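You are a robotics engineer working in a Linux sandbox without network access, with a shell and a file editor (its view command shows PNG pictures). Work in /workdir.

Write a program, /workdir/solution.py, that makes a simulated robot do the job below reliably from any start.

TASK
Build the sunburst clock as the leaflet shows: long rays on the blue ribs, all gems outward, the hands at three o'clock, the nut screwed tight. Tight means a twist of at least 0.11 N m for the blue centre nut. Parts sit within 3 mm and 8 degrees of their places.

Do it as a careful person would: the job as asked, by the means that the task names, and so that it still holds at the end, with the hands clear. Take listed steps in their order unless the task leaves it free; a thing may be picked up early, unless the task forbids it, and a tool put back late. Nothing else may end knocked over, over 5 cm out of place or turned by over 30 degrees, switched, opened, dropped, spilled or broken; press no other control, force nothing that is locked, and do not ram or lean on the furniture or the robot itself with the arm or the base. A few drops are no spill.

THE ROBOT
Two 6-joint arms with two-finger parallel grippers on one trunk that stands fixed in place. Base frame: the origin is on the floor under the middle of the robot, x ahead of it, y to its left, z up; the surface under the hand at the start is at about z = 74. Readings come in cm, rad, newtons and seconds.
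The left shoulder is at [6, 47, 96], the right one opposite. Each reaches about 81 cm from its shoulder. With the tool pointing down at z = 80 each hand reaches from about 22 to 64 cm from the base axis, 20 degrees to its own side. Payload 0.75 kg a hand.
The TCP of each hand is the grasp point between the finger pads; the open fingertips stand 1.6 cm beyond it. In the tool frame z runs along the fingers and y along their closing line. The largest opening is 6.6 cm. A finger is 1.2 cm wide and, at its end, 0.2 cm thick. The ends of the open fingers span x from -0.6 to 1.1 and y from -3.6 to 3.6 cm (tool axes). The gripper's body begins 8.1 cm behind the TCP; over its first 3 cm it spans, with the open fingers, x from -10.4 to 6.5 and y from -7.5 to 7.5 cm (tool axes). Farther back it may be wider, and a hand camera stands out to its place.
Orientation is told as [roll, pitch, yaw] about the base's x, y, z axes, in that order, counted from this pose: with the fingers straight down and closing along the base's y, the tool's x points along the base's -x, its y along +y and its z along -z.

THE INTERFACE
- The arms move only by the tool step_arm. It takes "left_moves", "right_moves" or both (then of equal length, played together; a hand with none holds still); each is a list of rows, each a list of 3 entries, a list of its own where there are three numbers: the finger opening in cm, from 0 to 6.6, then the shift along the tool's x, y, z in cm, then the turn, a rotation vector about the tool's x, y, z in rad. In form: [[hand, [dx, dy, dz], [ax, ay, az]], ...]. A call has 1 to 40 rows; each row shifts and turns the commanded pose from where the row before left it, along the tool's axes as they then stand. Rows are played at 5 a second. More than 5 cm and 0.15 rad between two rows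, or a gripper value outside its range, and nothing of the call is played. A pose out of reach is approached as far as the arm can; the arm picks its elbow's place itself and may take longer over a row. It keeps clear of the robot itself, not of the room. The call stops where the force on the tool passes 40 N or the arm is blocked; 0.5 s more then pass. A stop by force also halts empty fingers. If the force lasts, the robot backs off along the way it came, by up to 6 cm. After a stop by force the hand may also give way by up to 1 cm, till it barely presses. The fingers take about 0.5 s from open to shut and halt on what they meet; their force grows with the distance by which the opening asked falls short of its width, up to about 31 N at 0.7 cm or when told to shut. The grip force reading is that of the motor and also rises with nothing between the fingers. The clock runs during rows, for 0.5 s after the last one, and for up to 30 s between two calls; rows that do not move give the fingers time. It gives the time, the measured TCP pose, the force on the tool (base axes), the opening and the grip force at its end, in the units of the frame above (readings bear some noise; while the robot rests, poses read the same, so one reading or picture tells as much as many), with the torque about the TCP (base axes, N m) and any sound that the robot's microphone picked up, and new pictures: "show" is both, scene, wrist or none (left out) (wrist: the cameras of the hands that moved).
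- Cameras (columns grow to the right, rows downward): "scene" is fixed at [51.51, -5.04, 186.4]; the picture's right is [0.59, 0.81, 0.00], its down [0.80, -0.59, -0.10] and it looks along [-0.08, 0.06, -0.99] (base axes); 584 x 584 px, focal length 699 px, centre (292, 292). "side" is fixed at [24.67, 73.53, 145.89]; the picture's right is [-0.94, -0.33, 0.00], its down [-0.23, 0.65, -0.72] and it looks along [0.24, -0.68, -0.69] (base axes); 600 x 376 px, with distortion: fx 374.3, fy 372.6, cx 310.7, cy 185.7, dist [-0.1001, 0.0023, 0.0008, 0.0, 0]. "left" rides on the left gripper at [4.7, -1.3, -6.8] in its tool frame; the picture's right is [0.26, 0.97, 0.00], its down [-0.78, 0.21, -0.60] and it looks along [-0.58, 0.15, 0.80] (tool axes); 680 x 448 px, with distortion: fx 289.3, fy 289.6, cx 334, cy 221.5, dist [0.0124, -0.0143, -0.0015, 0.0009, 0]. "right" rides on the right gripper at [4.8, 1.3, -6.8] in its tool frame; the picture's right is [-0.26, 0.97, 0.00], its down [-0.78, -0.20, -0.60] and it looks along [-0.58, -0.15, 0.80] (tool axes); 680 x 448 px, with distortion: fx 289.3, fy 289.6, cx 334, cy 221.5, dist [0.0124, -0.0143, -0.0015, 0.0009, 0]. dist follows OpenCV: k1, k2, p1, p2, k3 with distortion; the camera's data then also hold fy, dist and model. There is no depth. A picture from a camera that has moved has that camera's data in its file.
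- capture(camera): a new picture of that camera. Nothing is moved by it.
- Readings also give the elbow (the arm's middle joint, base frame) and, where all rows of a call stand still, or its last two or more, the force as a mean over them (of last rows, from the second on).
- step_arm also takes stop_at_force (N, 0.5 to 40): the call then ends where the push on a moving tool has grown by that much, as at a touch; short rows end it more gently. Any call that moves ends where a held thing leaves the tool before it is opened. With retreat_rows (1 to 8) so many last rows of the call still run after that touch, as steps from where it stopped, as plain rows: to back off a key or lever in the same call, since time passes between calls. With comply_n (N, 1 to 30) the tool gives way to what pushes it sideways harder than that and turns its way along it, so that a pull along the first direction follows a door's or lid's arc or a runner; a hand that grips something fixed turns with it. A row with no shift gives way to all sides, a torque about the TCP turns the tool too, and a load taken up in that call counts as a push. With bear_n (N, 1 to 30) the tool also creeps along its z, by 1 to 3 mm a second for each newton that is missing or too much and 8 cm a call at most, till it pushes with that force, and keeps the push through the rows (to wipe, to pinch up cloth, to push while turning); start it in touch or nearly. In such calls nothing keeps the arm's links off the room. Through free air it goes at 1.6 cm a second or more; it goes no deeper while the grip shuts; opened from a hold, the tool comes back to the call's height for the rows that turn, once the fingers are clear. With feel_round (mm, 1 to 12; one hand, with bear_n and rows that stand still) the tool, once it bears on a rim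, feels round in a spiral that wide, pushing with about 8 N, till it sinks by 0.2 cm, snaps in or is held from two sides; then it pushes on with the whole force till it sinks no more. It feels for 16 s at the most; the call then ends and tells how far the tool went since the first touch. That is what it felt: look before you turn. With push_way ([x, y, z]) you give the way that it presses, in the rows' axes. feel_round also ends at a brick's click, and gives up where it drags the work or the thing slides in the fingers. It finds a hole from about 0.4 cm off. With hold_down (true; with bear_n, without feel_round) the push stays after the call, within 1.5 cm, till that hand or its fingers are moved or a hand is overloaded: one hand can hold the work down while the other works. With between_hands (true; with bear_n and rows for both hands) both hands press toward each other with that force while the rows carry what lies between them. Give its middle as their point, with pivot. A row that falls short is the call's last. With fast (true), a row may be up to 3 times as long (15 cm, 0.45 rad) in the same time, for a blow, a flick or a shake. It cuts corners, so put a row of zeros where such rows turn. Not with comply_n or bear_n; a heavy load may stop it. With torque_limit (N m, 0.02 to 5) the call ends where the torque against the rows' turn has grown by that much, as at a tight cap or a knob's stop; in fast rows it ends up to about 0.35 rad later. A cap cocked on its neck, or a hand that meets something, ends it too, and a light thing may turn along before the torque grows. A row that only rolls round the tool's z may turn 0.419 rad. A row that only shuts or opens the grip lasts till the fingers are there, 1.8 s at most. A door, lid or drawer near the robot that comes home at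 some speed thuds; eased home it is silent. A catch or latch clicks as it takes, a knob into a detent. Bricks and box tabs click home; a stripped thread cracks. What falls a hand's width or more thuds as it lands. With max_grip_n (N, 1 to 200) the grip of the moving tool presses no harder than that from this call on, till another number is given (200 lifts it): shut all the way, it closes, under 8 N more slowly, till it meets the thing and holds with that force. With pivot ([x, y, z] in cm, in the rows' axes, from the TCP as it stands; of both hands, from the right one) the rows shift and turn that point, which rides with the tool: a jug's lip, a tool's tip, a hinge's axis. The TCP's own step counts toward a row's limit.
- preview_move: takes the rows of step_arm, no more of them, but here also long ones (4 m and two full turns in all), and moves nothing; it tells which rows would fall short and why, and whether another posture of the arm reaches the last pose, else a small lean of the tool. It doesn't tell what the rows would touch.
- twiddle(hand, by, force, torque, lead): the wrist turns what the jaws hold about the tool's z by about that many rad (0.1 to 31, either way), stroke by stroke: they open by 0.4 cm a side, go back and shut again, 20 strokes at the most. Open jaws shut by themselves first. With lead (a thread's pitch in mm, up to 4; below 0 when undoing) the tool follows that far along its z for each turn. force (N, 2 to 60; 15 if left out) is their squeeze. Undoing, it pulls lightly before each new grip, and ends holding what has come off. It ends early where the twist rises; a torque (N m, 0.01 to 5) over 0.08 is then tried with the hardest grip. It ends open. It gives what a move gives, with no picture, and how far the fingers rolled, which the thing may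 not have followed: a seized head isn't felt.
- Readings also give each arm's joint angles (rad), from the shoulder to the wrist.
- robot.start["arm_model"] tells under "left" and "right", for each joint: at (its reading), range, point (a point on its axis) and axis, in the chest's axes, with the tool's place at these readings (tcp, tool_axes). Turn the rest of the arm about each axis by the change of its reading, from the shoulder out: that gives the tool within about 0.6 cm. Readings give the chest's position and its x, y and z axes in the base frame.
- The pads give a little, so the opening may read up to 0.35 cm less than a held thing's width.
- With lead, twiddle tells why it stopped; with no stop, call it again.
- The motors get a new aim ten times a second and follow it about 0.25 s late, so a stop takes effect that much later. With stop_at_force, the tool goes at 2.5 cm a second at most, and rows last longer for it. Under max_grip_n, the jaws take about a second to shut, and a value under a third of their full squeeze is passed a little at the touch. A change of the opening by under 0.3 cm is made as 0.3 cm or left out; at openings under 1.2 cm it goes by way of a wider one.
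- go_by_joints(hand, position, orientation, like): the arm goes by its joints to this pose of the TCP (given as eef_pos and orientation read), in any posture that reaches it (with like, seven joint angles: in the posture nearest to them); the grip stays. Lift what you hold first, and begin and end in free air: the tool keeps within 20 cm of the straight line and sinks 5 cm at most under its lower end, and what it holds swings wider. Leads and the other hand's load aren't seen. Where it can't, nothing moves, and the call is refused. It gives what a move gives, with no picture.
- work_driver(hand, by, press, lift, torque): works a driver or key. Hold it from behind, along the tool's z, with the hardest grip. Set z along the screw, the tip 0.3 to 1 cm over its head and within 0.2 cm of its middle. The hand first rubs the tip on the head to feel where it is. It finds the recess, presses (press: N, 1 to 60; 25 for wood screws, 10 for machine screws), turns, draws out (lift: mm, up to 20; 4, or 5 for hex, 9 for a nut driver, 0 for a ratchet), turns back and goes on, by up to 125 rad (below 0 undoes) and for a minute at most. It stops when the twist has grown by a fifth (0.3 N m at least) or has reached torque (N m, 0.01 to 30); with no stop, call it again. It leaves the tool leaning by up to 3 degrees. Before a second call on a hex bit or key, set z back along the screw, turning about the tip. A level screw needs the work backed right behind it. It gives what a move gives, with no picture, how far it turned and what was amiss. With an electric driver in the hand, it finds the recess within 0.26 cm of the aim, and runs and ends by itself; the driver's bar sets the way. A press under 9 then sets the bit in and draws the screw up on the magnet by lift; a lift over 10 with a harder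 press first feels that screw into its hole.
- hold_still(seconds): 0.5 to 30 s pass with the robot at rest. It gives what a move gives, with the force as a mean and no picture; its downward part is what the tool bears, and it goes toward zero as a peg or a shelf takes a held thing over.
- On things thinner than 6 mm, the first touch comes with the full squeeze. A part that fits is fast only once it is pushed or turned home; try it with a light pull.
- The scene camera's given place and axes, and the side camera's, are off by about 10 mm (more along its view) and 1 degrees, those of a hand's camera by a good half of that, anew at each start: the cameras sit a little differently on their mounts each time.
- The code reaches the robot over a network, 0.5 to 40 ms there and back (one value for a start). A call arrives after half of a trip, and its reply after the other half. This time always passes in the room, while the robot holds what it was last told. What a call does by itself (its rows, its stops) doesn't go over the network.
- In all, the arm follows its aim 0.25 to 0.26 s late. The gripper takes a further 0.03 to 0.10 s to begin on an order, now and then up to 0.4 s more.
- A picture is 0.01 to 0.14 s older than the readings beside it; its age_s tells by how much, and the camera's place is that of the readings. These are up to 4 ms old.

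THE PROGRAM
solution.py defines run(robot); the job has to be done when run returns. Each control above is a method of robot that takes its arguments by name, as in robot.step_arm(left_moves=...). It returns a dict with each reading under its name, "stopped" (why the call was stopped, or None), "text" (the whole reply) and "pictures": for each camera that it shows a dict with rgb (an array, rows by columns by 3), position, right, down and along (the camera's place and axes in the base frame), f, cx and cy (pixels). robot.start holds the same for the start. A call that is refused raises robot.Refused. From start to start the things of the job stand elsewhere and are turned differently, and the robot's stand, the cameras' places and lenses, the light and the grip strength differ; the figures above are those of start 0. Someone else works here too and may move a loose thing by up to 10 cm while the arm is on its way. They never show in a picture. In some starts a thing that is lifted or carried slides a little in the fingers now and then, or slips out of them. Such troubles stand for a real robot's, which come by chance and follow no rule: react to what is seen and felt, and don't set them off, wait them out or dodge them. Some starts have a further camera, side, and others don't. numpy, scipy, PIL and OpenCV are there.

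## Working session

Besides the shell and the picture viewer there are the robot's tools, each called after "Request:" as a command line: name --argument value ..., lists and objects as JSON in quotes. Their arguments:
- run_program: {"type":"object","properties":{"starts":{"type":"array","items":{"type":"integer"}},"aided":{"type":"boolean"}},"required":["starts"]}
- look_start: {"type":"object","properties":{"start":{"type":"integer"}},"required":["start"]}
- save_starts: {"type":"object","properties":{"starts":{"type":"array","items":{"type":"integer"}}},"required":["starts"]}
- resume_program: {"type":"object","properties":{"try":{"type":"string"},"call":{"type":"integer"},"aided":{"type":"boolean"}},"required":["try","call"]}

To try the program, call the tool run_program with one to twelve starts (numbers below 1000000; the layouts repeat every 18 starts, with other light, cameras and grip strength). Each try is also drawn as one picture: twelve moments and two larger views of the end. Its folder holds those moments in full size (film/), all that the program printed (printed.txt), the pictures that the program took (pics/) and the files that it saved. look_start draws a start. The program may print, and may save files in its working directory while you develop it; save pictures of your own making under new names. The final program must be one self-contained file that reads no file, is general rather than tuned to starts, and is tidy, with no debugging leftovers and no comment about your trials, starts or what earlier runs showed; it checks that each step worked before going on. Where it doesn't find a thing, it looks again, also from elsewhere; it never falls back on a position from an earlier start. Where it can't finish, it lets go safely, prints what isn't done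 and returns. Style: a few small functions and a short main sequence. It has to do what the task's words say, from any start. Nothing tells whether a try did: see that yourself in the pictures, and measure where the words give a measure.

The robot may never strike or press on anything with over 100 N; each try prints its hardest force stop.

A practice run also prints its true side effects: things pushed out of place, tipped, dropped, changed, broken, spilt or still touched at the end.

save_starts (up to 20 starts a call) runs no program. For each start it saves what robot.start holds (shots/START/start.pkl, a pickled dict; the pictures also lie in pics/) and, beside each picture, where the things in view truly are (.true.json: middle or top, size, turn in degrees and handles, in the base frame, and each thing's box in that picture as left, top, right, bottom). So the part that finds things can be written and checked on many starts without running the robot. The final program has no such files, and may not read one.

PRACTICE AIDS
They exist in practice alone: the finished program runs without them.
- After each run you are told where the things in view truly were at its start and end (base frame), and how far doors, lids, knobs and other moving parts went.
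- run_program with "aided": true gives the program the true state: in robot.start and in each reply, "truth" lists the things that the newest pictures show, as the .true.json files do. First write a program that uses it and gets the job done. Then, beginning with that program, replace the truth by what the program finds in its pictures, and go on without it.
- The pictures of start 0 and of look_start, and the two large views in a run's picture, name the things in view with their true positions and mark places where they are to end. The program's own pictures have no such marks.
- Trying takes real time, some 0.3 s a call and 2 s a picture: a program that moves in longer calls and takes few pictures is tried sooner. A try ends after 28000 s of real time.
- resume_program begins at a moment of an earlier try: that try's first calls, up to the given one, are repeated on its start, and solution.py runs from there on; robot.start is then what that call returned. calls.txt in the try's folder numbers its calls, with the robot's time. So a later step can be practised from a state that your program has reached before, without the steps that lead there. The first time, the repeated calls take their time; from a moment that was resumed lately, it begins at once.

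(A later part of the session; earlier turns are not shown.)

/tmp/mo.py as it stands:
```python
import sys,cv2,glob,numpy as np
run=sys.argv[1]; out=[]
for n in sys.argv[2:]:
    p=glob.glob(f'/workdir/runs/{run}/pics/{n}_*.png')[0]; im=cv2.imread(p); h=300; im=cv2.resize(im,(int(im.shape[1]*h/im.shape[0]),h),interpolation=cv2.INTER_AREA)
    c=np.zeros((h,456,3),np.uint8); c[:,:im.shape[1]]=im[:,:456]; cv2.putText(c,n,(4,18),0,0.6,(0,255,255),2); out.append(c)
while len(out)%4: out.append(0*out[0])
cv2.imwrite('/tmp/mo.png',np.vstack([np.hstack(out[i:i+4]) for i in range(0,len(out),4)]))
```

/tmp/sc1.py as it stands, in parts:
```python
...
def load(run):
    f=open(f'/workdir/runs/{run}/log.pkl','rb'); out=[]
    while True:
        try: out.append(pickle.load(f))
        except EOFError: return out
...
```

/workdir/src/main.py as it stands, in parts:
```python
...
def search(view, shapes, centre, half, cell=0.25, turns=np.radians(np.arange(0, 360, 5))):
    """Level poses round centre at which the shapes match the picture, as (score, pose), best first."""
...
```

```bash
cd /workdir; sed -n 95,340p solution.py; sed -n 596,646p solution.py
```

```text
def corners(shapes):
    return np.vstack([points for points, _ in shapes])


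def bar_shapes(length, width, height):
    ends, sides = (-length / 2, length / 2), (-width / 2, width / 2)
    return [(box(ends, sides, (-height / 2, height / 2)), None), (box(ends, sides, [height / 2]), PALE)]


def ray_shapes(length, tiles, gem_colour):
    starts = np.linspace(2.56 - length / 2, length / 2 - 2.43, tiles)
    return [*bar_shapes(length, 1.3, 1.16),
            *[(box((x, x + 0.9), (-0.45, 0.45), [0.63]), MIRROR) for x in starts],
            (rings((0.59, 0.63), (0.3, 0.92), sides=12, x=length / 2 - 0.72), gem_colour)]


def hand_shapes(length, hole, colour):
    faces = (0.05, 0.3)
    pointer = np.vstack([box([1], (-0.3, 0.3), faces), box([length - 1.2], (-0.46, 0.46), faces),
                         box([length], [0], faces)])
    return [(pointer, colour), (rings((1.1, 0), (1.1, 0.9)), colour), (square(hole, 0.9), ANY)]


def finger_shapes(opening):
    """The two fingers in the tool frame; only their tapered ends are known well."""
    def cut(z):
        along = (1.6 - z) / 3.1
        return box((-0.16 - 1.075 * along, 0.83 + 0.628 * along),
                   opening / 2 + np.array([0.007 + 0.291 * along, 0.167 + 1.34 * along]), [z])
    return [(np.vstack([cut(low), cut(high)]) * [1, side, 1], colour)
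            for low, high, colour in ((1.6, -1.5, DARK), (-1.4, -5.5, None)) for side in (-1, 1)]


RIB = np.vstack([box((5.0, 8.6), (-0.246, 0.246), (0, 0.56)), box((5.21, 8.39), (-0.03, 0.03), [0.78])])
CLOCK = [(rings((10.46, 0), (10.46, -0.5), sides=48), GREY),
         *[(apply(turn(z=hour * np.pi / 6), RIB), BRIGHT if hour % 3 else BLUE) for hour in range(12)],
         (np.vstack([square(1.4, 0, 2.5), rings((0.3, 5.4), sides=8)]), None)]
MAT, TABLE = -2.1, -3.1   # heights in the clock's frame
BOARD = box((-15.8, 16), (-43, 43), [MAT])
RIM_AND_LEAFLET = [box((16 + step, 40), (-60, 60), [MAT + 0.6 + 1.7 * max(step - 2, 0)]) for step in range(15)]
TRUNK = [box((0, 20), (-80, 80), [84]), *(rings((10, 94), x=6) + (0, y, 0) for y in (-47, 47))]   # in the base frame


@dataclass(eq=False)
class Kind:
    """A kind of part. Its frame has x toward the gem, the 12 or the pointer, and z up."""
    name: str
    shapes: list
    width: float              # between the fingers
    floor: float              # height that the fingertips have to stay above
    headings: tuple           # ways that the hand may face when it grips
    seats: list               # where it ends, in the clock's frame
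    entry: float              # height over its seat at which it first meets the rib or the post
    offsets: tuple = (0.0,)   # places along x where it may be gripped
    rolls: tuple = (0.0,)     # how it may be rolled when it is met or seated, for some more reach
    upright: "Kind" = None    # what it is when it has not fallen over
    righting: tuple = (0.0, 0.0)   # the turn with which it is put down so that it comes upright

    def __post_init__(self):
        self.upright = self.upright or self
        self.bottom = corners(self.shapes)[:, 2].min()


@dataclass(eq=False)
class Part:
    kind: Kind
    pose: np.ndarray

    @property
    def shapes(self):
        return placed(self.kind.shapes, self.pose)


def ray_kind(name, length, tiles, gem_colour, hours):
    seats = [turn(z=hour * np.pi / 6) @ pose(4.2 + length / 2, 0, 0.58) for hour in hours]
    return Kind(name, ray_shapes(length, tiles, gem_colour), 1.3, -0.58, (0, np.pi), seats, 0.8,
                offsets=tuple(np.arange(0.5, 2 - length / 2, -1)), rolls=(0, 0.1, -0.1))


ANY_WAY = tuple(np.radians(np.arange(0, 360, 15)))
ALONG_POINTER = tuple(a for a in ANY_WAY if abs(np.cos(a)) > 0.7)
LONG = ray_kind("long ray", 9.8, 5, BLUE, (0, 3, 6, 9))
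SHORT = ray_kind("short ray", 7.3, 3, DARK, (1, 2, 4, 5, 7, 8, 10, 11))
DIAL = Kind("dial", [(rings((6, 0), (6, 0.4)), PALE), (rings((0.3, 0.45), (0.15, 0.65), sides=8, x=5.5), PINK),
                     (rings((1.55, 1.5)), MIRROR), (square(1.5, 1.5), ANY)], 3.1, 0.5, ANY_WAY, [pose(0, 0, 1.2)], 4.2)
HOUR = Kind("hour hand", hand_shapes(3.6, 1.1, GLOSSY_BLACK), 2.2, 0, ALONG_POINTER,
            [pose(0, 0, 2.7, 0, 0, -np.pi / 2)], 2.7)
MINUTE = Kind("minute hand", hand_shapes(5.4, 0.8, PINK), 2.2, 0, ALONG_POINTER, [pose(0, 0, 3.6)], 1.8)
NUT = Kind("nut", [(rings((1.2, 0), (1.2, 1.6), (0.55, 2.2), sides=12), BLUE)], 2.35, 0, ANY_WAY[1::2],
           [pose(0, 0, 5.0)], 0.3)   # its seat is where its thread starts
RAYS, HANDS, ORDER = (LONG, SHORT), (HOUR, MINUTE), (LONG, SHORT, DIAL, HOUR, MINUTE, NUT)
FALLEN = {ray: replace(ray, shapes=bar_shapes(np.ptp(corners(ray.shapes)[:, 0]), 1.22, 1.3), width=1.2, floor=-0.3,
                       offsets=(0.0,), righting=(-0.95, 0)) for ray in RAYS}   # on its side, the gem toward -y
FALLEN[NUT] = replace(NUT, shapes=placed(NUT.shapes, turn(y=np.pi / 2) @ pose(0, 0, -1)), floor=-1.16,
                      headings=(0, np.pi), righting=(0, -1.2))   # on its side, the cap toward x


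# ---------------------------------------------------------------- seeing

def camera_place(picture):
    axes = np.array([picture["right"], picture["down"], picture["along"]]).T
    return pose(*picture["position"], *Rotation.from_matrix(axes).as_rotvec())


def fill(canvas, spots, value):
    hull = cv2.convexHull(np.clip(spots * 16, -1e5, 1e5).round().astype(np.int32))
    cv2.fillConvexPoly(canvas, hull, value, shift=4)


class View:
    """An undistorted picture and its camera's place. A fourth layer marks the usable pixels."""

    def __init__(self, picture, place):
        self.place, self.f, self.centre = place, picture["f"], np.array([picture["cx"], picture["cy"]])
        lens = np.array([[self.f, 0, picture["cx"]], [0, picture.get("fy", self.f), picture["cy"]], [0, 0, 1]])
        ideal = lens.copy()
        ideal[1, 1] = self.f
        image = np.dstack([picture["rgb"], np.ones(picture["rgb"].shape[:2])]).astype(np.float32)
        self.image = cv2.undistort(image, lens, np.array(picture.get("dist", np.zeros(5))), None, ideal)

    def project(self, points):
        seen = apply(inv(self.place), points)
        return seen[..., :2] / np.maximum(seen[..., 2:], 0.3) * self.f + self.centre

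    def hide(self, shapes, frame):
        mask = np.zeros(self.image.shape[:2], np.uint8)
        for points, _ in shapes:
            fill(mask, self.project(apply(frame, points)), 1)
        self.image[cv2.dilate(mask, np.ones((5, 5))) > 0, 3] = 0
        return self

    def from_above(self, xs, ys, z):
        """The picture as it falls on a level plane; rows follow y and columns x."""
        grid = np.stack(np.broadcast_arrays(xs[None], ys[:, None], z), -1)
        return pixels(self.image, self.project(grid))


def pixels(image, spots):
    return cv2.remap(image, spots.astype(np.float32), None, cv2.INTER_LINEAR)


class Outline:
    """Spots along the visible edges of some shapes in one view, and how they move with a twist."""

    def __init__(self, view, shapes, frame, spacing):
        layers, found = np.full(view.image.shape[:2], -1, np.float32), []
        for layer, (points, colour) in enumerate(shapes):
            spots = view.project(apply(frame, points))
            fill(layers, spots, layer)
            loop = cv2.convexHull(spots.astype(np.float32), returnPoints=False)[:, 0]
            loop = np.r_[loop, loop[0]]
            sides = np.diff(spots[loop], axis=0)
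            run = np.r_[0, np.cumsum(norm(sides, axis=1))]
            if colour:
                at = np.linspace(0, run[-1], 2 * int(np.clip(run[-1] / spacing, 8, 150)) + 1)[1::2]
                found.append(np.c_[np.array([np.interp(at, run, axis) for axis in points[loop].T]).T,
                                   sides[np.searchsorted(run, at) - 1, ::-1] * [1, -1],
                                   np.tile([*colour, layer], (len(at), 1))])
        points, normals, colours, layer = np.split(np.vstack(found), [3, 5, 8], axis=1)
        normals = normals / (norm(normals, axis=1, keepdims=True) + 1e-9)
        spots = view.project(apply(frame, points))
        near = spots + np.multiply.outer([-1.5, 1.5, 3], normals)
        keep = ((pixels(layers, near) <= layer.T) & (pixels(view.image, near)[..., 3] > 0.9)).all(0)
        keep[0] |= not keep.any()
        self.view, self.spots, self.normals = view, spots[keep], normals[keep]
        self.colours = colours[keep].astype(np.float32)
        self.unsigned, self.certain = ~self.colours.any(1), norm(self.colours, axis=1) >= 1
        self.flow = (view.project(apply(frame @ pose(1e-4 * np.eye(6)), points[keep])) - self.spots) / 1e-4
        self.across = (self.flow * self.normals).sum(-1).T

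    def contrast(self, moves, blur):
        """The step in colour across each spot, after each of some moves in the picture."""
        image = cv2.blur(self.view.image, (2 * blur + 1,) * 2)
        inner, outer = (pixels(image, moves + (self.spots + side * (blur + 0.5) * self.normals)) for side in (-1, 1))
        change = (inner - outer)[..., :3]
        steps = np.einsum("mnc,nc->mn", change, self.colours)
        steps[:, self.unsigned] = norm(change[:, self.unsigned], axis=-1) / 2
        return steps * (inner[..., 3] * outer[..., 3]) ** 2

    def on_edge(self):
        before, here, after = self.contrast(np.multiply.outer([-2.5, 0, 2.5], self.normals), 1)
        return (here > 12) & (here > before) & (here > after)


@dataclass
class Fit:
    pose: np.ndarray
    support: float            # share of the outline that lies on an edge of the right colour
    last_support: float       # the same in the last view alone
    score: float
    information: np.ndarray   # inverse covariance of the pose's twist


def fit(views, shapes, guess, sigma, reach):
    """Moves a guessed pose, uncertain by the twist sigma or reach pixels, till the outlines match."""
    sigma, best = np.array(sigma), np.zeros((1, 6))
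    for scale in np.geomspace(reach, 0.15, int(3 * np.log(reach / 0.15))):
        outlines = [Outline(view, shapes, guess @ pose(best[0]), 4 + scale) for view in views]
        across = np.vstack([o.across for o in outlines])
        spread = inv(6 * across.T @ across / len(across) / scale ** 2 + np.diag(2 / sigma ** 2))
        size = 600 if scale > 1 else 200
        samples = np.vstack([best, best[random.integers(len(best), size=size)]
                            + random.normal(size=(size, 6)) @ np.linalg.cholesky(spread).T])
        scores = -2 * ((samples / sigma) ** 2).sum(1)
        for o in outlines:
            steps = o.contrast(np.tensordot(samples - best[0], o.flow, 1), max(1, round(scale / 2)))
            scores += np.arcsinh(np.maximum(steps, -10) / 20).sum(1) * (1 + scale / 4)
        best = samples[np.argsort(-scores)[:20 if scale > 1 else 5]]
    marks = [np.array([o.on_edge(), o.certain]) for o in outlines]
    on_edge, certain = np.hstack(marks)
    supports = [m.all(0).sum() / max(m[1].sum(), 20) for m in (np.hstack(marks), marks[-1])]
    return Fit(guess @ pose(best[0]), *supports, scores.max() - 0.4 * certain.sum(),
               across[on_edge].T @ across[on_edge] / 1.5 ** 2)


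def stencil(group, cell, size):
    """How much of each cell some convex point sets cover, seen from above."""
    mask = np.zeros((8 * size + 4,) * 2, np.float32)
    for points in group:
        fill(mask, 4 * (points[:, :2] / cell + size) + 1.5, 1)
    return cv2.resize(mask, None, fx=0.25, fy=0.25, interpolation=cv2.INTER_AREA)


def search(view, shapes, centre, half, cell=0.25, turns=np.radians(np.arange(0, 360, 5))):
    """Level poses round centre at which the shapes match the picture, as (score, pose), best first."""
    size = int(norm(corners(shapes)[:, :2], axis=1).max() / cell) + 1
    xs, ys = (centre[i] + np.arange(-half[i] / cell - size, half[i] / cell + size) * cell for i in (0, 1))
    scores, total, frames = 0, 0, spins(turns)
    for colour in {colour for _, colour in shapes} - {None, ANY}:
        group = [points for points, c in shapes if c == colour]
        plan = view.from_above(xs, ys, centre[2] + np.vstack(group)[:, 2].mean())
        slope = np.gradient(cv2.GaussianBlur(plan[..., :3] @ np.float32(colour), (0, 0), 0.7))
        slope = slope / (np.hypot(*slope) + 8) * cv2.erode(plan[..., 3], None)
        inflow = -np.gradient(slope[0], axis=0) - np.gradient(slope[1], axis=1)
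        weight = sum(cv2.arcLength(cv2.convexHull(np.float32(p[:, :2] / cell)), True) for p in group) ** 0.5
        masks = [stencil([apply(frame, points) for points in group], cell, size) for frame in frames]
        scores += np.array([cv2.matchTemplate(inflow, mask, cv2.TM_CCORR) for mask in masks]) / weight
        total += weight
    top = scores.max(0)
    peaks = sorted(np.argwhere(top == cv2.dilate(top, np.ones((5, 5)))), key=lambda peak: -top[tuple(peak)])
    return [(top[j, i] / total, pose(xs[i + size], ys[j + size], centre[2], 0, 0, turns[scores[:, j, i].argmax()]))
            for j, i in peaks[:100]]


# ---------------------------------------------------------------- moving


# ---------------------------------------------------------------- keeping track of the parts

GEM_SEEN = 10
FLIPS = spins([0, np.pi])
PLAY = np.array([0.2, 0.2, 0.26, 0.14, 0.07, 0.2])   # the twist by which a seated part may seem to be off


def gem_showing(view, ray, at):
    """How clearly a view shows a ray's gem where a pose has it."""
    gem, colour = ray.shapes[-1]
    return min(fit([view], [(gem, c)], at, (0.25, 0.08, 0.1, 0.01, 0.01, 0.01), 4).score for c in {colour, DARK})


class Bench:
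    """What is known of the clock and its parts. Built parts have their poses in the clock's frame."""

    def __init__(self, clock):
        self.clock, self.loose, self.built = clock, [], []
        self.mistaken = []   # parts that were not what and where they seemed to be

    @property
    def shapes(self):
        return CLOCK + [shape for part in self.built for shape in part.shapes]

    @property
    def rays(self):
        return [part for part in self.built if part.kind in RAYS]

    def terrain(self, without=None, margin=0.25):
        fixed = [BOARD, *RIM_AND_LEAFLET, *(points for points, _ in self.shapes)]
        loose = [points for part in self.loose if part is not without for points, _ in part.shapes]
        return Terrain(self.clock, [apply(self.clock, points) for points in fixed] + loose + TRUNK, margin)

    def free_seats(self, kind):
        return [seat for seat in kind.seats if not any(part.pose is seat for part in self.built)]

    def missing(self):
        return [kind for kind in ORDER for _ in self.free_seats(kind)]

    def accept(self, part, slack):
        """Counts a loose part as built if it is due and lies on a free seat. A nut there may be on its thread."""
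        limits = (1.1, 1.1, 1.8, 1, 1, np.inf) if part.kind is NUT else slack * PLAY
        for seat in self.free_seats(part.kind) * (part.kind in (*RAYS, self.missing()[0])):
            if (abs(twist(inv(self.clock @ seat) @ part.pose)) < limits).all():
                part.pose = seat
                self.loose.remove(part)
                self.built.append(part)
                return True
        return False
```

```bash
cd /workdir; python3 /tmp/mo.py 042_start213 433 435 440 453 455 457 459 462 464 466 468 471 486 488 519 521; cp /tmp/mo.png /tmp/mo1.png; python3 /tmp/mo.py 042_start212 641 643 648 661 663 665 667 670 672 674 676 678 719 686 688 690; cp /tmp/mo.png /tmp/mo2.png; sed -n '/^388 /,/^404 /p' runs/042_start213/calls.txt | cut -c1-220; sed -n '/^590 /,/^606 /p' runs/042_start212/calls.txt | cut -c1-220
```

```text
388 842.2 s step_arm
389 847.0 s step_arm
390 847.0 s capture
391 848.6 s step_arm
392 849.5 s step_arm
393 852.2 s step_arm
394 855.3 s step_arm
395 858.0 s step_arm
396 861.2 s step_arm
397 864.1 s step_arm
398 866.8 s step_arm
399 869.5 s step_arm
400 871.0 s step_arm
401 872.6 s step_arm
402 872.6 s capture
403 875.8 s step_arm
404 875.8 s capture
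590 1329.3 s step_arm
591 1334.3 s step_arm
592 1334.3 s capture
593 1335.8 s step_arm
594 1337.0 s step_arm
595 1340.1 s step_arm
596 1343.0 s step_arm
597 1346.0 s step_arm
598 1349.1 s step_arm
599 1352.1 s step_arm
600 1355.2 s step_arm
601 1358.3 s step_arm
602 1361.0 s step_arm
603 1362.7 s step_arm
604 1362.7 s capture
605 1368.6 s step_arm
606 1368.6 s capture
```

View /tmp/mo1.png

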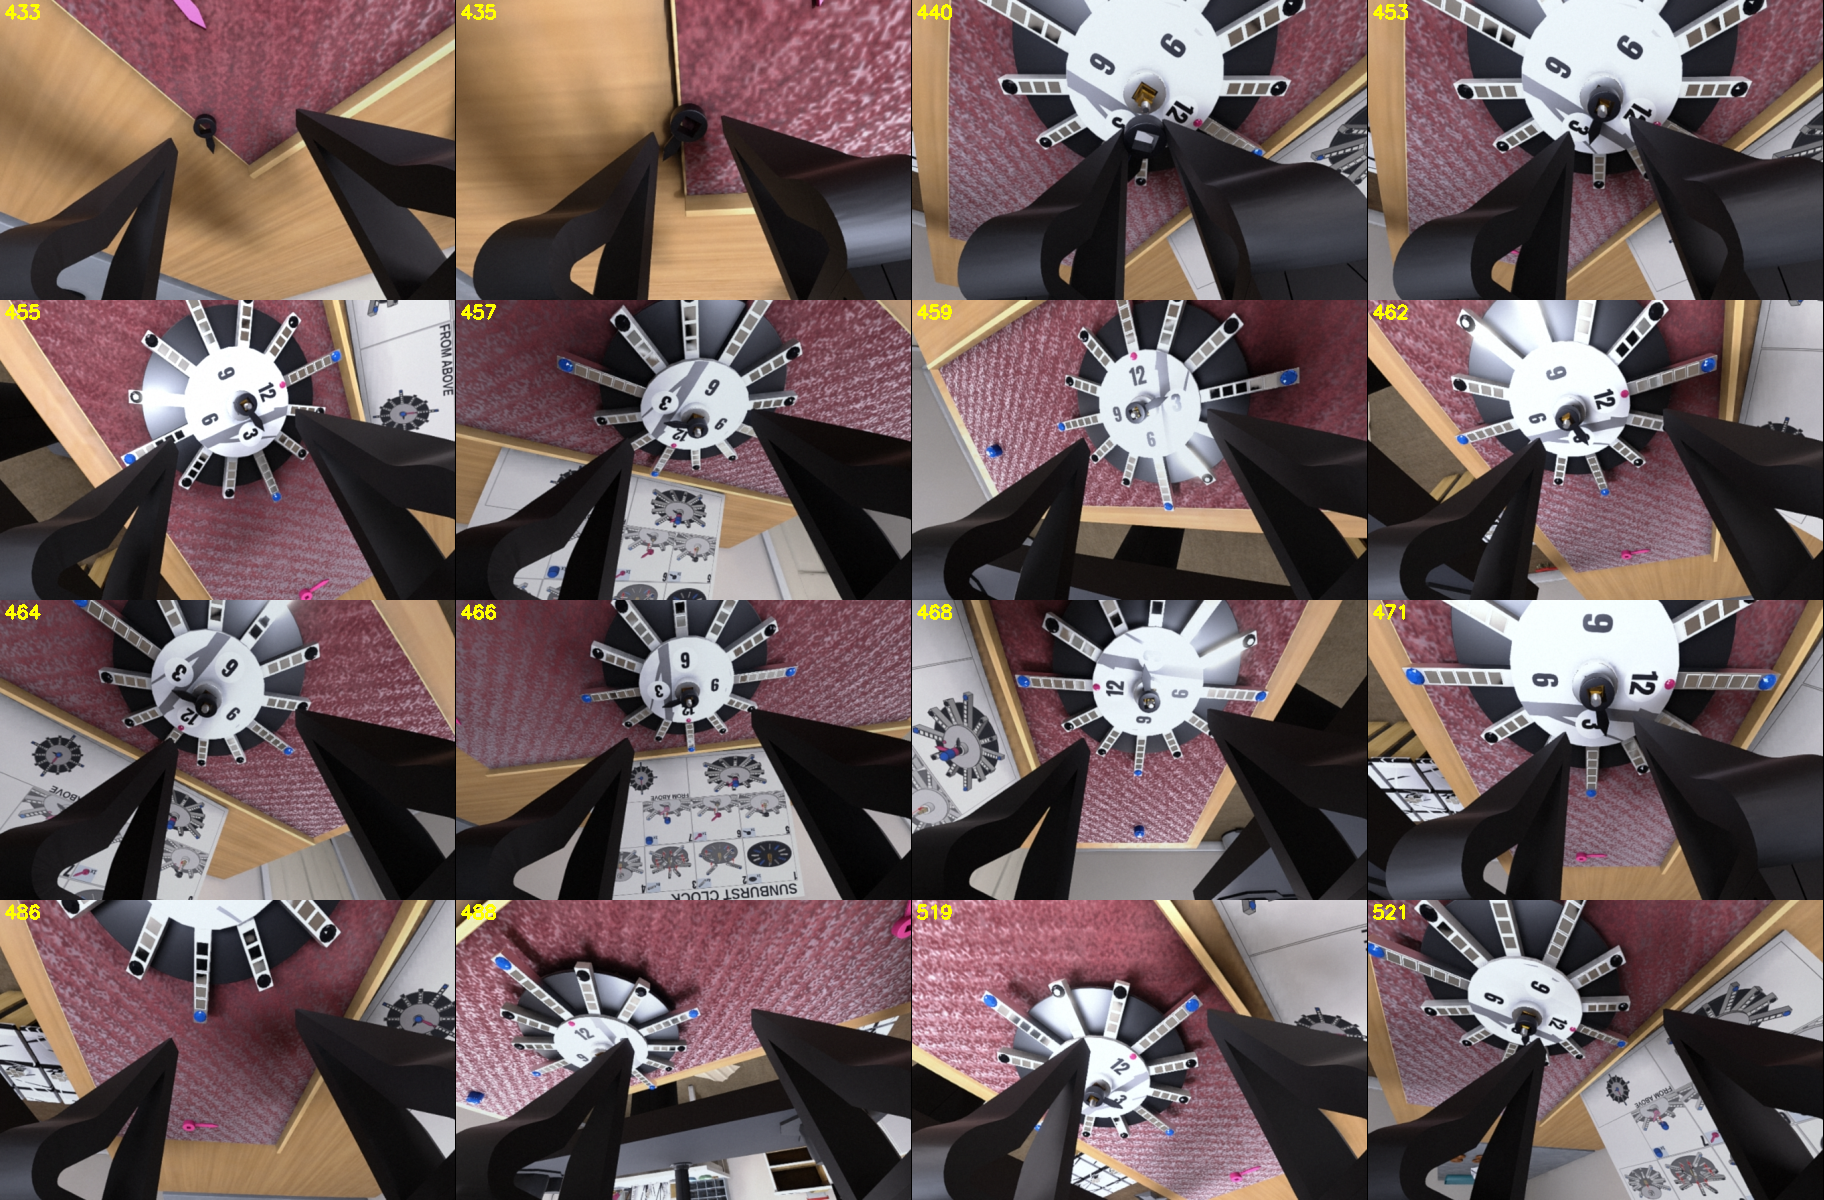

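View /tmp/mo2.png

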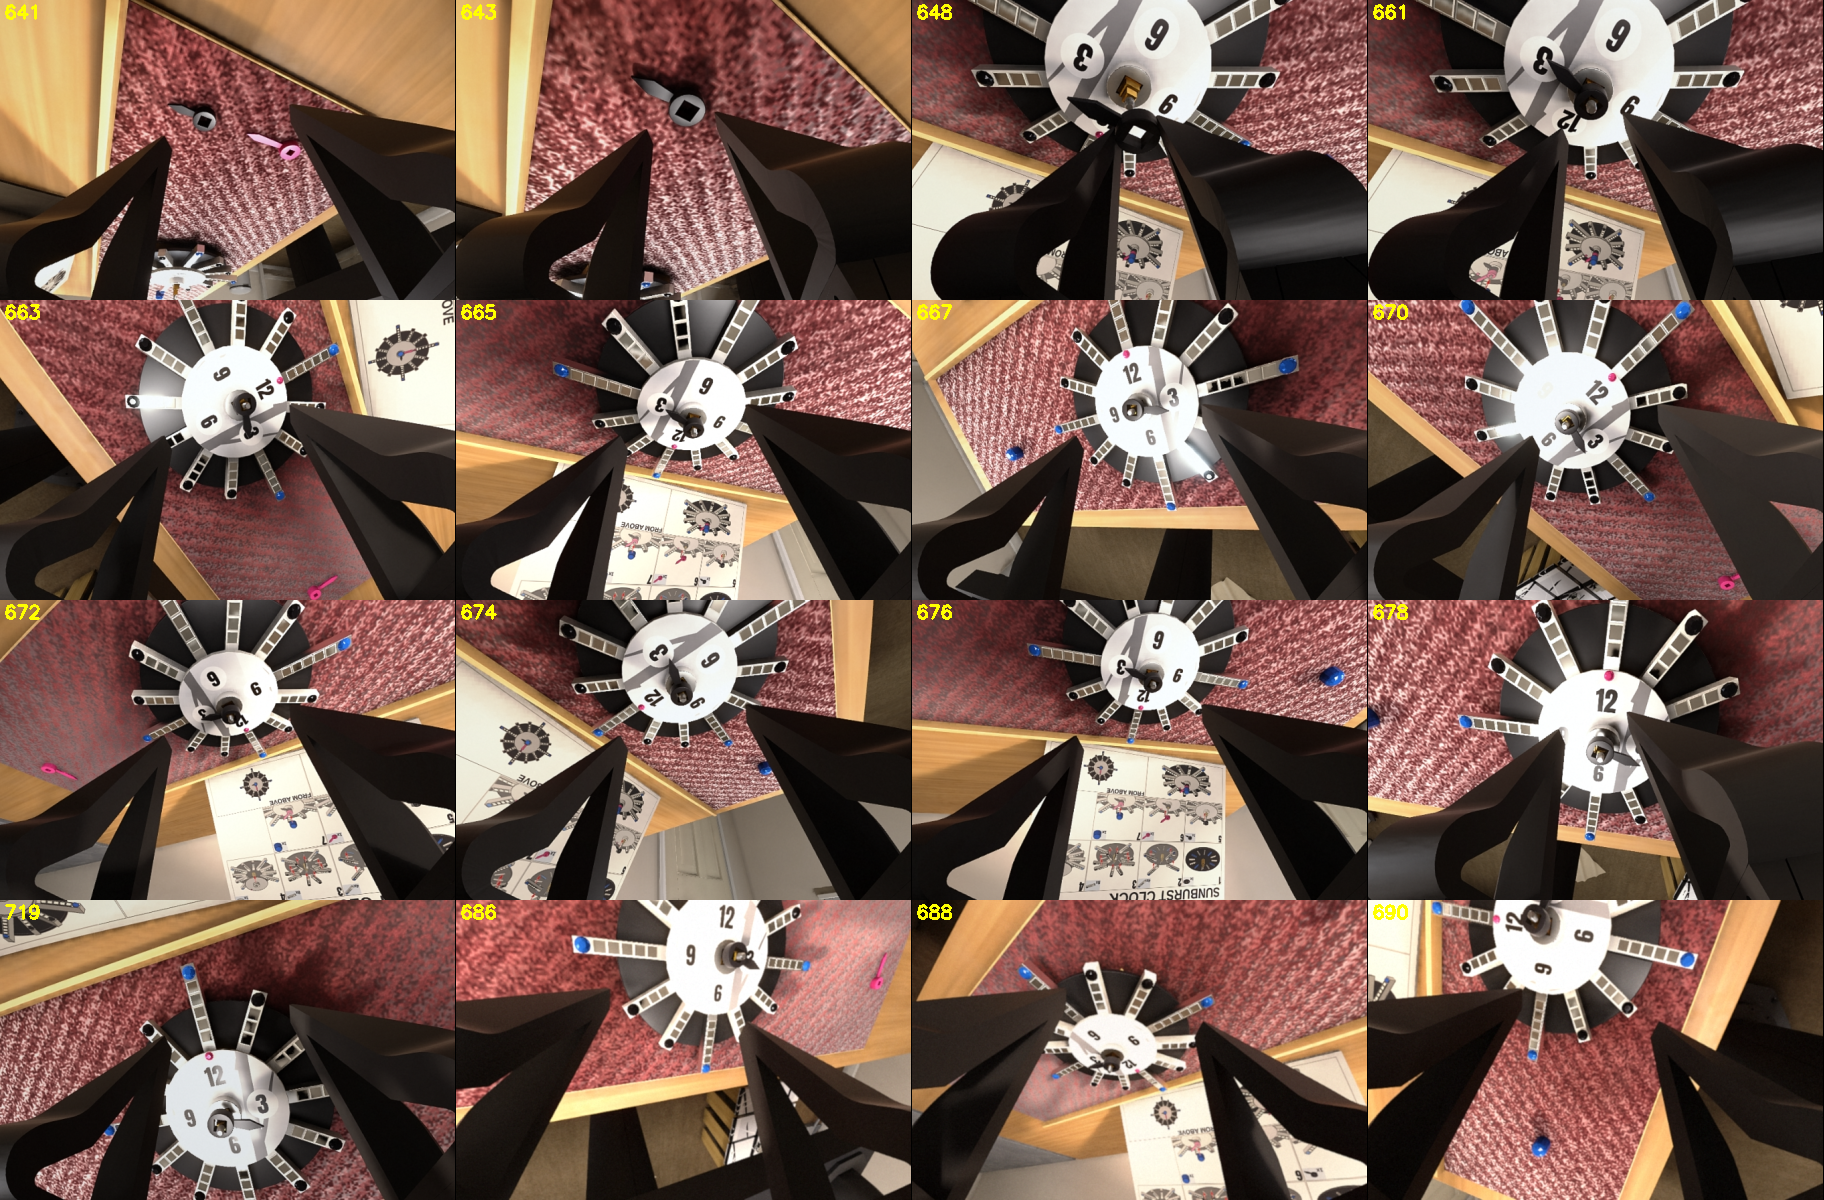

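```bash
cd /workdir; for d in runs/04[12]_*; do echo $d $(stat -c %y $d/pics/000_scene.png | cut -c12-19) $(stat -c %y $(ls -t $d/pics/*.png | head -1) | cut -c12-19) $(stat -c %y $d/film.png | cut -c12-19); done; grep -h -i -E "seat|lower" runs/03[3-7]*/printed.txt runs/02[89]*/printed.txt runs/03[0-2]*/printed.txt 2>/dev/null | grep -i -E "hour|minute" | cut -c1-150 | head -50; grep -n "def move" -A42 src/c_arm.py; grep -n "def glide" -A16 src/c_arm.py; cat mk.sh; sed -n 1,100p src/z_shim.py | grep -n -i -E "seat|lower"; cat dev/ed.py | head -20
```

```text
runs/041_start206 00:00:00 00:00:00 00:00:00
runs/041_start207 00:00:00 00:00:00 00:00:00
runs/041_start208 00:00:00 00:00:00 00:00:00
runs/041_start209 00:00:00 00:00:00 00:00:00
runs/041_start210 00:00:00 00:00:00 00:00:00
runs/041_start211 00:00:00 00:00:00 00:00:00
runs/042_start212 00:00:00 00:00:00 00:00:00
runs/042_start213 00:00:00 00:00:00 00:00:00
runs/042_start214 00:00:00 00:00:00 00:00:00
runs/042_start215 00:00:00 00:00:00 00:00:00
runs/042_start216 00:00:00 00:00:00 00:00:00
runs/042_start217 00:00:00 00:00:00 00:00:00
88:    def move(self, *tools, opening=None, step=4.0, wait=1):
89-        """Goes through tool poses, then waits some rows."""
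90-        path, orders = [self.aim], [self.aim + self.lead]
91-        for tool in tools:
92-            path.extend(self.line(path[-1], self.inverse(tool) - self.offsets, step)[1:])
93-        for joints in path[1:]:
94-            lead = np.clip(self.lead + 6 * (joints - self.aim), *LEAD)
95-            orders += [self.aim + lead] * bool(norm(lead - self.lead) > 0.01) + [joints + lead]
96-            self.aim, self.lead = joints, lead
97-        self.opening = self.opening if opening is None else opening
98-        rows = [[self.opening, s[:3], s[3:]] for s in self.steps(orders + orders[-1:] * wait).round(7).tolist()]
99-        for i in range(0, len(rows), 40):
100-            try:
101-                self.read(self.robot.step_arm(**{self.side + "_moves": rows[i:i + 40]}))
102-            except self.robot.Refused as refusal:
103-                raise self.miss(refusal)
104-            if self.reply["stopped"] or (tools and "out of reach" in self.reply["text"]):
105-                raise self.miss(self.reply["stopped"] or "a pose is out of reach")
106-
107-    def miss(self, reason):
108-        """Notes that the aim was not reached. Returns the mishap."""
109-        self.missed.append(self.aimed)
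110-        self.rebase()
111-        return Mishap(reason)
112-
113-    def rebase(self):
114-        self.aim, self.lead = self.joints, np.zeros(6)
115-
116-    def settle(self):
117-        """Commands the aim as an absolute pose, so that errors of the relative rows do not add up."""
118-        tool = self.forward(self.aim + self.lead)
119-        angles = Rotation.from_matrix((tool @ DOWN)[:3, :3]).as_euler("xyz")
120-        with suppress(self.robot.Refused):
121-            self.read(self.robot.go_by_joints(hand=self.side, position=tool[:3, 3].tolist(), orientation=angles.tolist(),
122-                                              like=np.insert(self.aim, 2, 0).tolist()))
123-
124-    @property
125-    def lag(self):
126-        """The twist by which the aim lies beyond the tool."""
127-        return twist(inv(self.tool) @ self.aimed)
128-
129-    @property
130-    def torque(self):
139:    def glide(self, tool):
140-        """Goes slowly to a pose nearby, allowing for the lag. Returns the new lag."""
141-        self.move(tool @ pose(self.lag), step=1.0)
142-        return self.lag
143-
144-    def grip(self, opening):
145-        self.move(opening=opening, wait=3)
146-
147-    def take(self, tool):
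148-        for height in (0.7, 0):
149-            self.glide(raised(tool, height))
150-        self.grip(0)
151-
152-    def picture(self):
153-        return self.robot.capture(camera=self.side)["pictures"][self.side]
154-
155-    def view(self, picture, joints):
#!/bin/bash
cd /workdir/src; cat a_geom.py b_vision.py c_arm.py d_job.py > main.py
if [ "$1" = final ]; then cp main.py ../solution.py; else cat main.py z_shim.py $1 > ../solution.py; fi
python3 -c "import ast;ast.parse(open('/workdir/solution.py').read())"; wc -l main.py
52:    job.bench.built = [Part(K[k], min(K[k].seats, key=lambda s: norm(s - m))) for k, m in st['built']]
77:        if fr.f_code.co_name == 'lower' and 'goal' in fr.f_locals:
81:    _wrap(me, 'lower', lambda r, arm, tool, entry: _say('   lower %.2f' % r, 'span %.1f' % norm(arm.wrist(tool))))
86:    _wrap(me, 'route', lambda r, arms, b, part, seat: _say('route', _kname(part.kind), part.pose[:3, 3], r.arm.side, 'grip', r.grip[:3, 3], 'tilt %.0f' % np.degrees(np.arccos(min(1, -r.grip[2, 2]))), 'to', seat[:2, 3], r.spot if r.spot is None else _tw(r.spot)))
92:    _wrap(Job, 'seat', before=lambda job, seat: _rec(what='state', **_state(job)))
class Ed:
    def __init__(s,p): s.p='/workdir/src/'+p; s.t=open(s.p).read()
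    def rep(s,a,b):
        assert s.t.count(a)==1,(s.t.count(a),a); s.t=s.t.replace(a,b)
    def between(s,a,b,new):
        assert s.t.count(a)==1,(s.t.count(a),a); i=s.t.index(a); j=s.t.index(b,i) if b else len(s.t); s.t=s.t[:i]+new+s.t[j:]
    def __enter__(s): return s
    def __exit__(s,e,*a):
        if not e: open(s.p,'w').write(s.t)
```

```bash
cd /workdir; python3 - <<'E'
import glob,re,collections
H=collections.defaultdict(list)
for f in sorted(glob.glob('runs/0[23]*/printed.txt')):
    k=None
    for l in open(f):
        m=re.search(r'route (\S+)',l)
        if m: k=m.group(1)
        m=re.search(r'lower (-?[\d.]+)',l)
        if m and k: H[k].append((f[5:8],float(m.group(1))))
for k,v in H.items():
    print(k,len(v), sorted(x for _,x in v)[::max(1,len(v)//70)])
E
grep -n "def lower" -A16 src/d_job.py | head -3; cat dev/sim.py | head -60; grep -n "def spins" -A4 src/a_geom.py; grep -n "def raised" -A4 src/a_geom.py;  grep -n "def apart" -A4 src/a_geom.py; grep -n "def line" -A10 src/c_arm.py
```

```text
286:def lower(arm, tool, entry):
287-    """Works a held part down to a tool pose, circling where it catches. Returns the way left."""
288-    lag = pose(np.mean([arm.glide(raised(tool, entry + above)) for above in (1.0, 0.4)], 0))
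"""crude kinematic stand-in: python3 sim.py START [event...]"""
import sys,os,time; sys.path.insert(0,'/workdir/dev')
from t1 import truth,pickle,np,cv2
import runpy,types
G=types.SimpleNamespace(**runpy.run_path('/workdir/src/main.py')); globals().update({k:v for k,v in vars(G).items() if k[0]!='_'})
NAME={'long ray':LONG,'short ray':SHORT,'clock dial':DIAL,'hour hand':HOUR,'minute hand':MINUTE,'blue centre nut':NUT}
class Fake:
    class Refused(Exception): pass
    def __init__(s,n,events):
        s.start=pickle.load(open(f'/workdir/shots/{n}/start.pkl','rb')); s.arms={k:Arm(s,k) for k in ('left','right')}; T=truth(n); s.t=0; s.ev=events; s.screwed=0; s.picks=0
        mh=[t for t in T if t['name']=='minute hand'][0]['centre']; s.clock=pose(mh[0]-.6,mh[1]+37.2,77.1); s.parts=[]; s.rng=np.random.default_rng(n)
        for t in T:
            k=NAME[t['name']]; p=Part(k,pose(*t['centre'][:2],75-k.bottom,0,0,np.radians(t['yaw']+90))@pose({HOUR:-1.25,MINUTE:-2.15}.get(k,0))); s.parts.append(p)
            if t['tilt']==90: p.pose=raised(p.pose,.07-1)@turn(x=np.pi/2)
        for a in s.arms.values(): a.offsets=s.rng.normal(size=6)*OFFSET_SIGMA*.6; a.cmd=a.forward(a.joints); a.cam=a.mount; a.mount=a.mount@pose(s.rng.normal(size=6)*MOUNT_SIGMA*.6); a.held=None
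    def reply(s,stopped=None):
        r=dict(time=s.t,stopped=stopped,text='',pictures={})
        for k,a in s.arms.items():
            m=a.forward(a.joints); r[k+'_eef_pos']=m[:3,3].tolist(); r[k+'_orientation']=Rotation.from_matrix((m@DOWN)[:3,:3]).as_euler('xyz').tolist(); r[k+'_opening']=a.width; r[k+'_wrist_force']=[0,0,0]; r[k+'_ft_torque']=[0,0,.3*(s.screwed>39)]
        return r
    def drop(s,p):
        for seat in p.kind.seats:
            e=twist(inv(s.clock@seat)@p.pose)
            if norm(e[:2])<(.9 if p.kind is NUT else .25) and abs(e[2])<(3 if p.kind is NUT else 1) and (abs(e[5])<.1 or p.kind is NUT): p.pose=s.clock@seat@pose(0,0,-min(s.screwed,39)/78*(p.kind is NUT),0,0,e[5]*(p.kind is NUT)); return
        k=round(np.arctan2(p.pose[2,1],p.pose[2,2])/(np.pi/2)); z=78.1 if norm(p.pose[:2,3]-s.clock[:2,3])<10 else 75
        p.pose=pose(*p.pose[:2,3],z-p.kind.bottom+.07*(k%2),0,0,np.arctan2(p.pose[1,0],p.pose[0,0]))@turn(x=k*np.pi/2)
    def step_arm(s,left_moves=None,right_moves=None,**kw):
        for k,rows in (('left',left_moves),('right',right_moves)):
            a=s.arms[k]
            for o,d,w in rows or []:
                assert norm(d)<=5 and (norm(w)<=.15 or norm(w[:2])==0 and abs(w[2])<=.419) and 0<=o<=6.6 and len(rows)<=40,(o,d,w)
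                a.cmd=a.cmd@pose(*d,*w); q=a.inverse(a.cmd,99); assert norm(a.wrist(a.cmd))<60.55 and abs(q[5])<3.05 and abs(q[5]-a.joints[5])<1,(a.wrist(a.cmd),q); s.t+=.2
                if norm(d)+norm(w)>0: q=a.inverse(a.cmd@pose(s.rng.normal(size=6)*([.04]*3+[.002]*3)),99)+[0,.015,0,0,0,0]; a.joints=np.clip(a.joints,q+1e-3*np.array([-3,-6,-9,-1,0,-3]),q+1e-3*np.array([3,27,-4,5,12,3]))
                if a.held:
                    p,h=a.held; old=p.pose; p.pose=a.tool@h
                    if p.kind is NUT and apart(p.pose,raised(s.clock,5))<2.3:
                        s.screwed-=twist(inv(old)@p.pose)[5]
                    if o>p.kind.width: a.held=None; s.drop(p)
                    elif f'slip{s.picks}' in s.ev and p.pose[2,3]>79.5: s.ev.remove(f'slip{s.picks}'); a.held=None; s.drop(p); a.width=0; return s.reply('left the tool')
                    elif f'slide{s.picks}' in s.ev and p.pose[2,3]>79: s.ev.remove(f'slide{s.picks}'); a.held=(p,pose(.5,0,.2,0,.15)@h)
                elif o<a.width:
                    for p in s.parts:
                        h=inv(a.tool)@p.pose
                        if o<p.kind.width<a.width and abs(h[1,3])<.7 and abs(h[0,3])<3 and abs(h[2,3]-1.3)<2:
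                            h[1,3]=0; a.held=(p,h); s.picks+=1
                            if p.kind in (LONG,SHORT):
                                R=h[:3,:3]; j=abs(R[1]).argmax(); y=np.array([0,np.sign(R[1,j]),0]); h[:3,:3]=Rotation.align_vectors([y],[R[:,j]])[0].as_matrix()@R
                a.width=a.held[0].kind.width-.1 if a.held else o
        s.t+=.5; return s.reply()
    def go_by_joints(s,hand,position,orientation,like):
        a=s.arms[hand]; m=pose(*position,*Rotation.from_euler('xyz',orientation).as_rotvec())@DOWN; a.cmd=m; a.joints=a.inverse(a.cmd,99)+[0,.015,0,0,0,0]; assert norm(np.delete(like,2)-a.joints)<.1; return s.reply()
    def twiddle(s,hand,**kw):
        a=s.arms[hand]
        if a.held: s.drop(a.held[0]); a.held=None
        a.width=3.2; return {**s.reply(),'text':'the twist rose'}
    def capture(s,camera):
        p=dict(s.start['pictures'][camera]); p.pop('dist',0); p['fy']=p['f']; im=np.zeros_like(p['rgb'])+np.uint8([215,165,100]); a=s.arms.get(camera); place=camera_place(p)
        if a:
            place=a.tool@a.mount; m=a.forward(a.joints)@a.cam; p.update(position=m[:3,3],right=m[:3,0],down=m[:3,1],along=m[:3,2])
            if f'move{s.picks}' in s.ev:
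48:def spins(angles):
49-    return pose(np.outer(angles, (0, 0, 0, 0, 0, 1)))
50-
51-
52-def raised(m, height):
52:def raised(m, height):
53-    return pose(0, 0, height) @ m
54-
55-
56-def levelled(m, z):
60:def apart(a, b):
61-    return norm(a[..., :3, 3] - b[..., :3, 3], axis=-1)
62-
63-
64-def apply(m, points):
71:    def line(self, start, goal, step):
72-        """Joint angles along a straight line, the wrist rolling the way round that its range allows."""
73-        first, last = self.forward(np.array([start, goal]) * [1, 1, 1, 1, 1, 0])
74-        way = twist(inv(first) @ last)
75-        for n in range(int(norm(way[:3]) / step) + 2, 400):
76-            path = self.inverse(first @ pose(np.linspace(0 * way, way, n)))
77-            path[:, 5] += np.linspace(start[5], goal[5], n)
78-            path[0], path[-1] = start, goal
79-            path[:, 4] = np.minimum(path[:, 4], max(BEND, start[4]))
80-            if (norm(self.steps(path).reshape(-1, 2, 3), axis=2) < (4.2, 0.135)).all():
81-                return path
```

```bash
cd /workdir; ls runs | tail -30 | tr '\n' ' '; ls runs/036*/ | head -20; f=$(ls runs/03[4-7]*/* | grep -i -E "log|txt" | grep -v calls | head -5); echo $f; sed -n 1,30p src/z_shim.py | cut -c1-200; grep -rl "lower " runs/03* --include=* -I | head
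```

```text
034_start48 034_start52 034_start61 034_start68 034_start76 034_start85 035_start68 036_start48 036_start68 037_start68 038_start200 038_start201 038_start202 038_start203 038_start204 038_start205 040_start204 040_start205 041_start206 041_start207 041_start208 041_start209 041_start210 041_start211 042_start212 042_start213 042_start214 042_start215 042_start216 042_start217 runs/036_start48/:
calls.txt
film
film.png
fits.pkl
log.pkl
pics
printed.txt
solution.py
trace.txt

runs/036_start68/:
calls.txt
film
film.png
fits.pkl
log.pkl
pics
printed.txt
solution.py
runs/034_start48/log.pkl runs/034_start48/printed.txt runs/034_start48/trace.txt runs/034_start52/log.pkl runs/034_start52/printed.txt


# ---- development shim
import pickle as _pk, time as _tm, sys as _sys, traceback as _tb
np.set_printoptions(precision=2, suppress=True, linewidth=200)
class _Log:
    def __init__(s, robot):
        s.robot, s.start, s.Refused = robot, robot.start, robot.Refused
        s.f = open('log.pkl', 'wb'); s.n = 0; s.put('start', {}, robot.start)
    def put(s, name, kw, r):
        s.last = r if 'time' in r else getattr(s, 'last', dict(time=0)); r = dict(r); pics = {}
        for c, p in (r.get('pictures') or {}).items():
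            p['n'] = (s.n, c); p = dict(p); p['png'] = cv2.imencode('.png', p.pop('rgb')[:, :, ::-1])[1].tobytes(); pics[c] = p
        r['pictures'] = pics
        _pk.dump(dict(n=s.n, call=name, kw=kw, reply=r, wall=_tm.time()), s.f); s.f.flush(); s.n += 1
        if name != 'start':
            extra = [l for l in r.get('text', '').split('\n') if l and not l.startswith(('left_', 'right_', 'chest', 'time', 'left joints', 'right joints', 'stops so far')) and 'pics/' not in l]
            if r.get('stopped') or (extra and name != 'capture'): _say('!!', name, r.get('stopped'), extra)
    def __getattr__(s, name):
        def call(**kw):
            r = getattr(s.robot, name)(**kw); s.put(name, kw, r); return r
        return call
_L = None
def _say(*a): print(f'[{_L.n - 1} {_L.last["time"]:.0f}s]', *a, file=_T, flush=True)
def _rec(**k): _pk.dump(dict(n=_L.n - 1, **k), _F); _F.flush()
def _tw(m): t = twist(m); return np.r_[t[:3], np.degrees(t[3:])]
def _wrap(owner, name, after=None, before=None):
    old = getattr(owner, name)
    def new(*a, **k):
        if before: before(*a, **k)
runs/030_start58/solution.py
runs/030_start58/trace.txt
runs/030_start59/solution.py
runs/030_start59/trace.txt
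runs/030_start65/solution.py
runs/030_start65/trace.txt
runs/030_start70/solution.py
runs/030_start70/trace.txt
runs/030_start80/solution.py
runs/030_start80/trace.txt
```

```bash
cd /workdir; python3 - <<'E'
import glob,re,collections,pickle
H=collections.defaultdict(list)
for f in sorted(glob.glob('runs/0[23]*/trace.txt')):
    k=None
    for l in open(f):
        m=re.search(r'route (\S+)',l)
        if m: k=m.group(1)
        m=re.search(r'lower (-?[\d.]+)',l)
        if m and k: H[k].append((f[5:8],float(m.group(1))))
for k,v in H.items():
    print(k,len(v), sorted(x for _,x in v)[::max(1,len(v)//70)])
import time
for f in sorted(glob.glob('runs/034*/log.pkl'))+sorted(glob.glob('runs/036*/log.pkl')):
    fh=open(f,'rb'); w=[]
    try:
        while 1: w.append(pickle.load(fh)['wall'])
    except Exception: pass
    print(f,len(w),time.strftime('%H:%M:%S',time.gmtime(w[0])),time.strftime('%H:%M:%S',time.gmtime(w[-1])))
E
```

```text
nut 31 [-0.01, 0.01, 0.03, 0.04, 0.04, 0.06, 0.07, 0.07, 0.07, 0.08, 0.08, 0.08, 0.09, 0.09, 0.1, 0.1, 0.1, 0.1, 0.11, 0.11, 0.12, 0.12, 0.13, 0.15, 0.15, 0.17, 0.18, 0.18, 0.19, 0.27, 0.29]
dial 35 [-0.49, -0.46, -0.14, 0.01, 0.04, 0.04, 0.05, 0.05, 0.05, 0.06, 0.06, 0.07, 0.07, 0.07, 0.08, 0.09, 0.09, 0.1, 0.1, 0.1, 0.11, 0.11, 0.11, 0.11, 0.13, 0.14, 0.14, 0.15, 0.15, 0.16, 0.17, 0.27, 0.62, 1.95, 2.28]
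long 168 [-0.19, -0.15, -0.1, -0.06, -0.02, -0.01, -0.0, 0.01, 0.01, 0.01, 0.02, 0.03, 0.03, 0.03, 0.04, 0.04, 0.05, 0.06, 0.06, 0.06, 0.07, 0.07, 0.07, 0.08, 0.08, 0.08, 0.08, 0.08, 0.09, 0.09, 0.09, 0.09, 0.1, 0.1, 0.1, 0.11, 0.11, 0.12, 0.12, 0.12, 0.12, 0.12, 0.12, 0.12, 0.13, 0.13, 0.14, 0.14, 0.14, 0.14, 0.14, 0.14, 0.15, 0.15, 0.15, 0.16, 0.16, 0.17, 0.17, 0.18, 0.18, 0.19, 0.19, 0.2, 0.2, 0.21, 0.22, 0.22, 0.22, 0.22, 0.23, 0.25, 0.27, 0.29, 0.34, 0.41, 0.52, 0.54, 0.58, 0.63, 0.64, 0.64, 0.66, 0.76]
short 351 [-0.14, -0.08, -0.05, -0.04, -0.01, 0.01, 0.01, 0.02, 0.03, 0.04, 0.04, 0.04, 0.04, 0.05, 0.05, 0.05, 0.06, 0.06, 0.07, 0.07, 0.07, 0.08, 0.08, 0.08, 0.09, 0.09, 0.09, 0.1, 0.1, 0.11, 0.11, 0.11, 0.12, 0.12, 0.13, 0.13, 0.13, 0.14, 0.14, 0.15, 0.15, 0.16, 0.16, 0.17, 0.18, 0.19, 0.21, 0.21, 0.22, 0.23, 0.25, 0.26, 0.27, 0.28, 0.29, 0.35, 0.41, 0.45, 0.48, 0.49, 0.51, 0.55, 0.57, 0.59, 0.61, 0.63, 0.64, 0.71, 0.75, 0.79, 0.99]
hour 29 [-0.19, -0.16, -0.14, -0.12, -0.11, -0.04, 0.04, 0.04, 0.04, 0.04, 0.05, 0.05, 0.05, 0.05, 0.06, 0.06, 0.06, 0.06, 0.06, 0.07, 0.09, 0.09, 0.1, 0.11, 0.11, 0.14, 0.14, 0.14, 0.15]
minute 29 [-0.23, -0.01, 0.01, 0.02, 0.02, 0.04, 0.04, 0.04, 0.04, 0.05, 0.05, 0.05, 0.05, 0.05, 0.06, 0.06, 0.07, 0.07, 0.08, 0.13, 0.14, 0.15, 0.15, 0.16, 0.17, 0.22, 0.24, 0.27, 0.49]
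runs/034_start48/log.pkl 679 07:32:07 08:12:32
runs/034_start52/log.pkl 804 07:32:38 08:19:25
runs/034_start61/log.pkl 794 07:32:06 08:16:17
runs/034_start68/log.pkl 770 07:32:38 08:15:40
runs/034_start76/log.pkl 810 07:32:06 08:19:48
runs/034_start85/log.pkl 674 07:32:07 08:11:07
runs/036_start48/log.pkl 59 09:26:33 09:29:26
runs/036_start68/log.pkl 59 09:26:32 09:29:23
```

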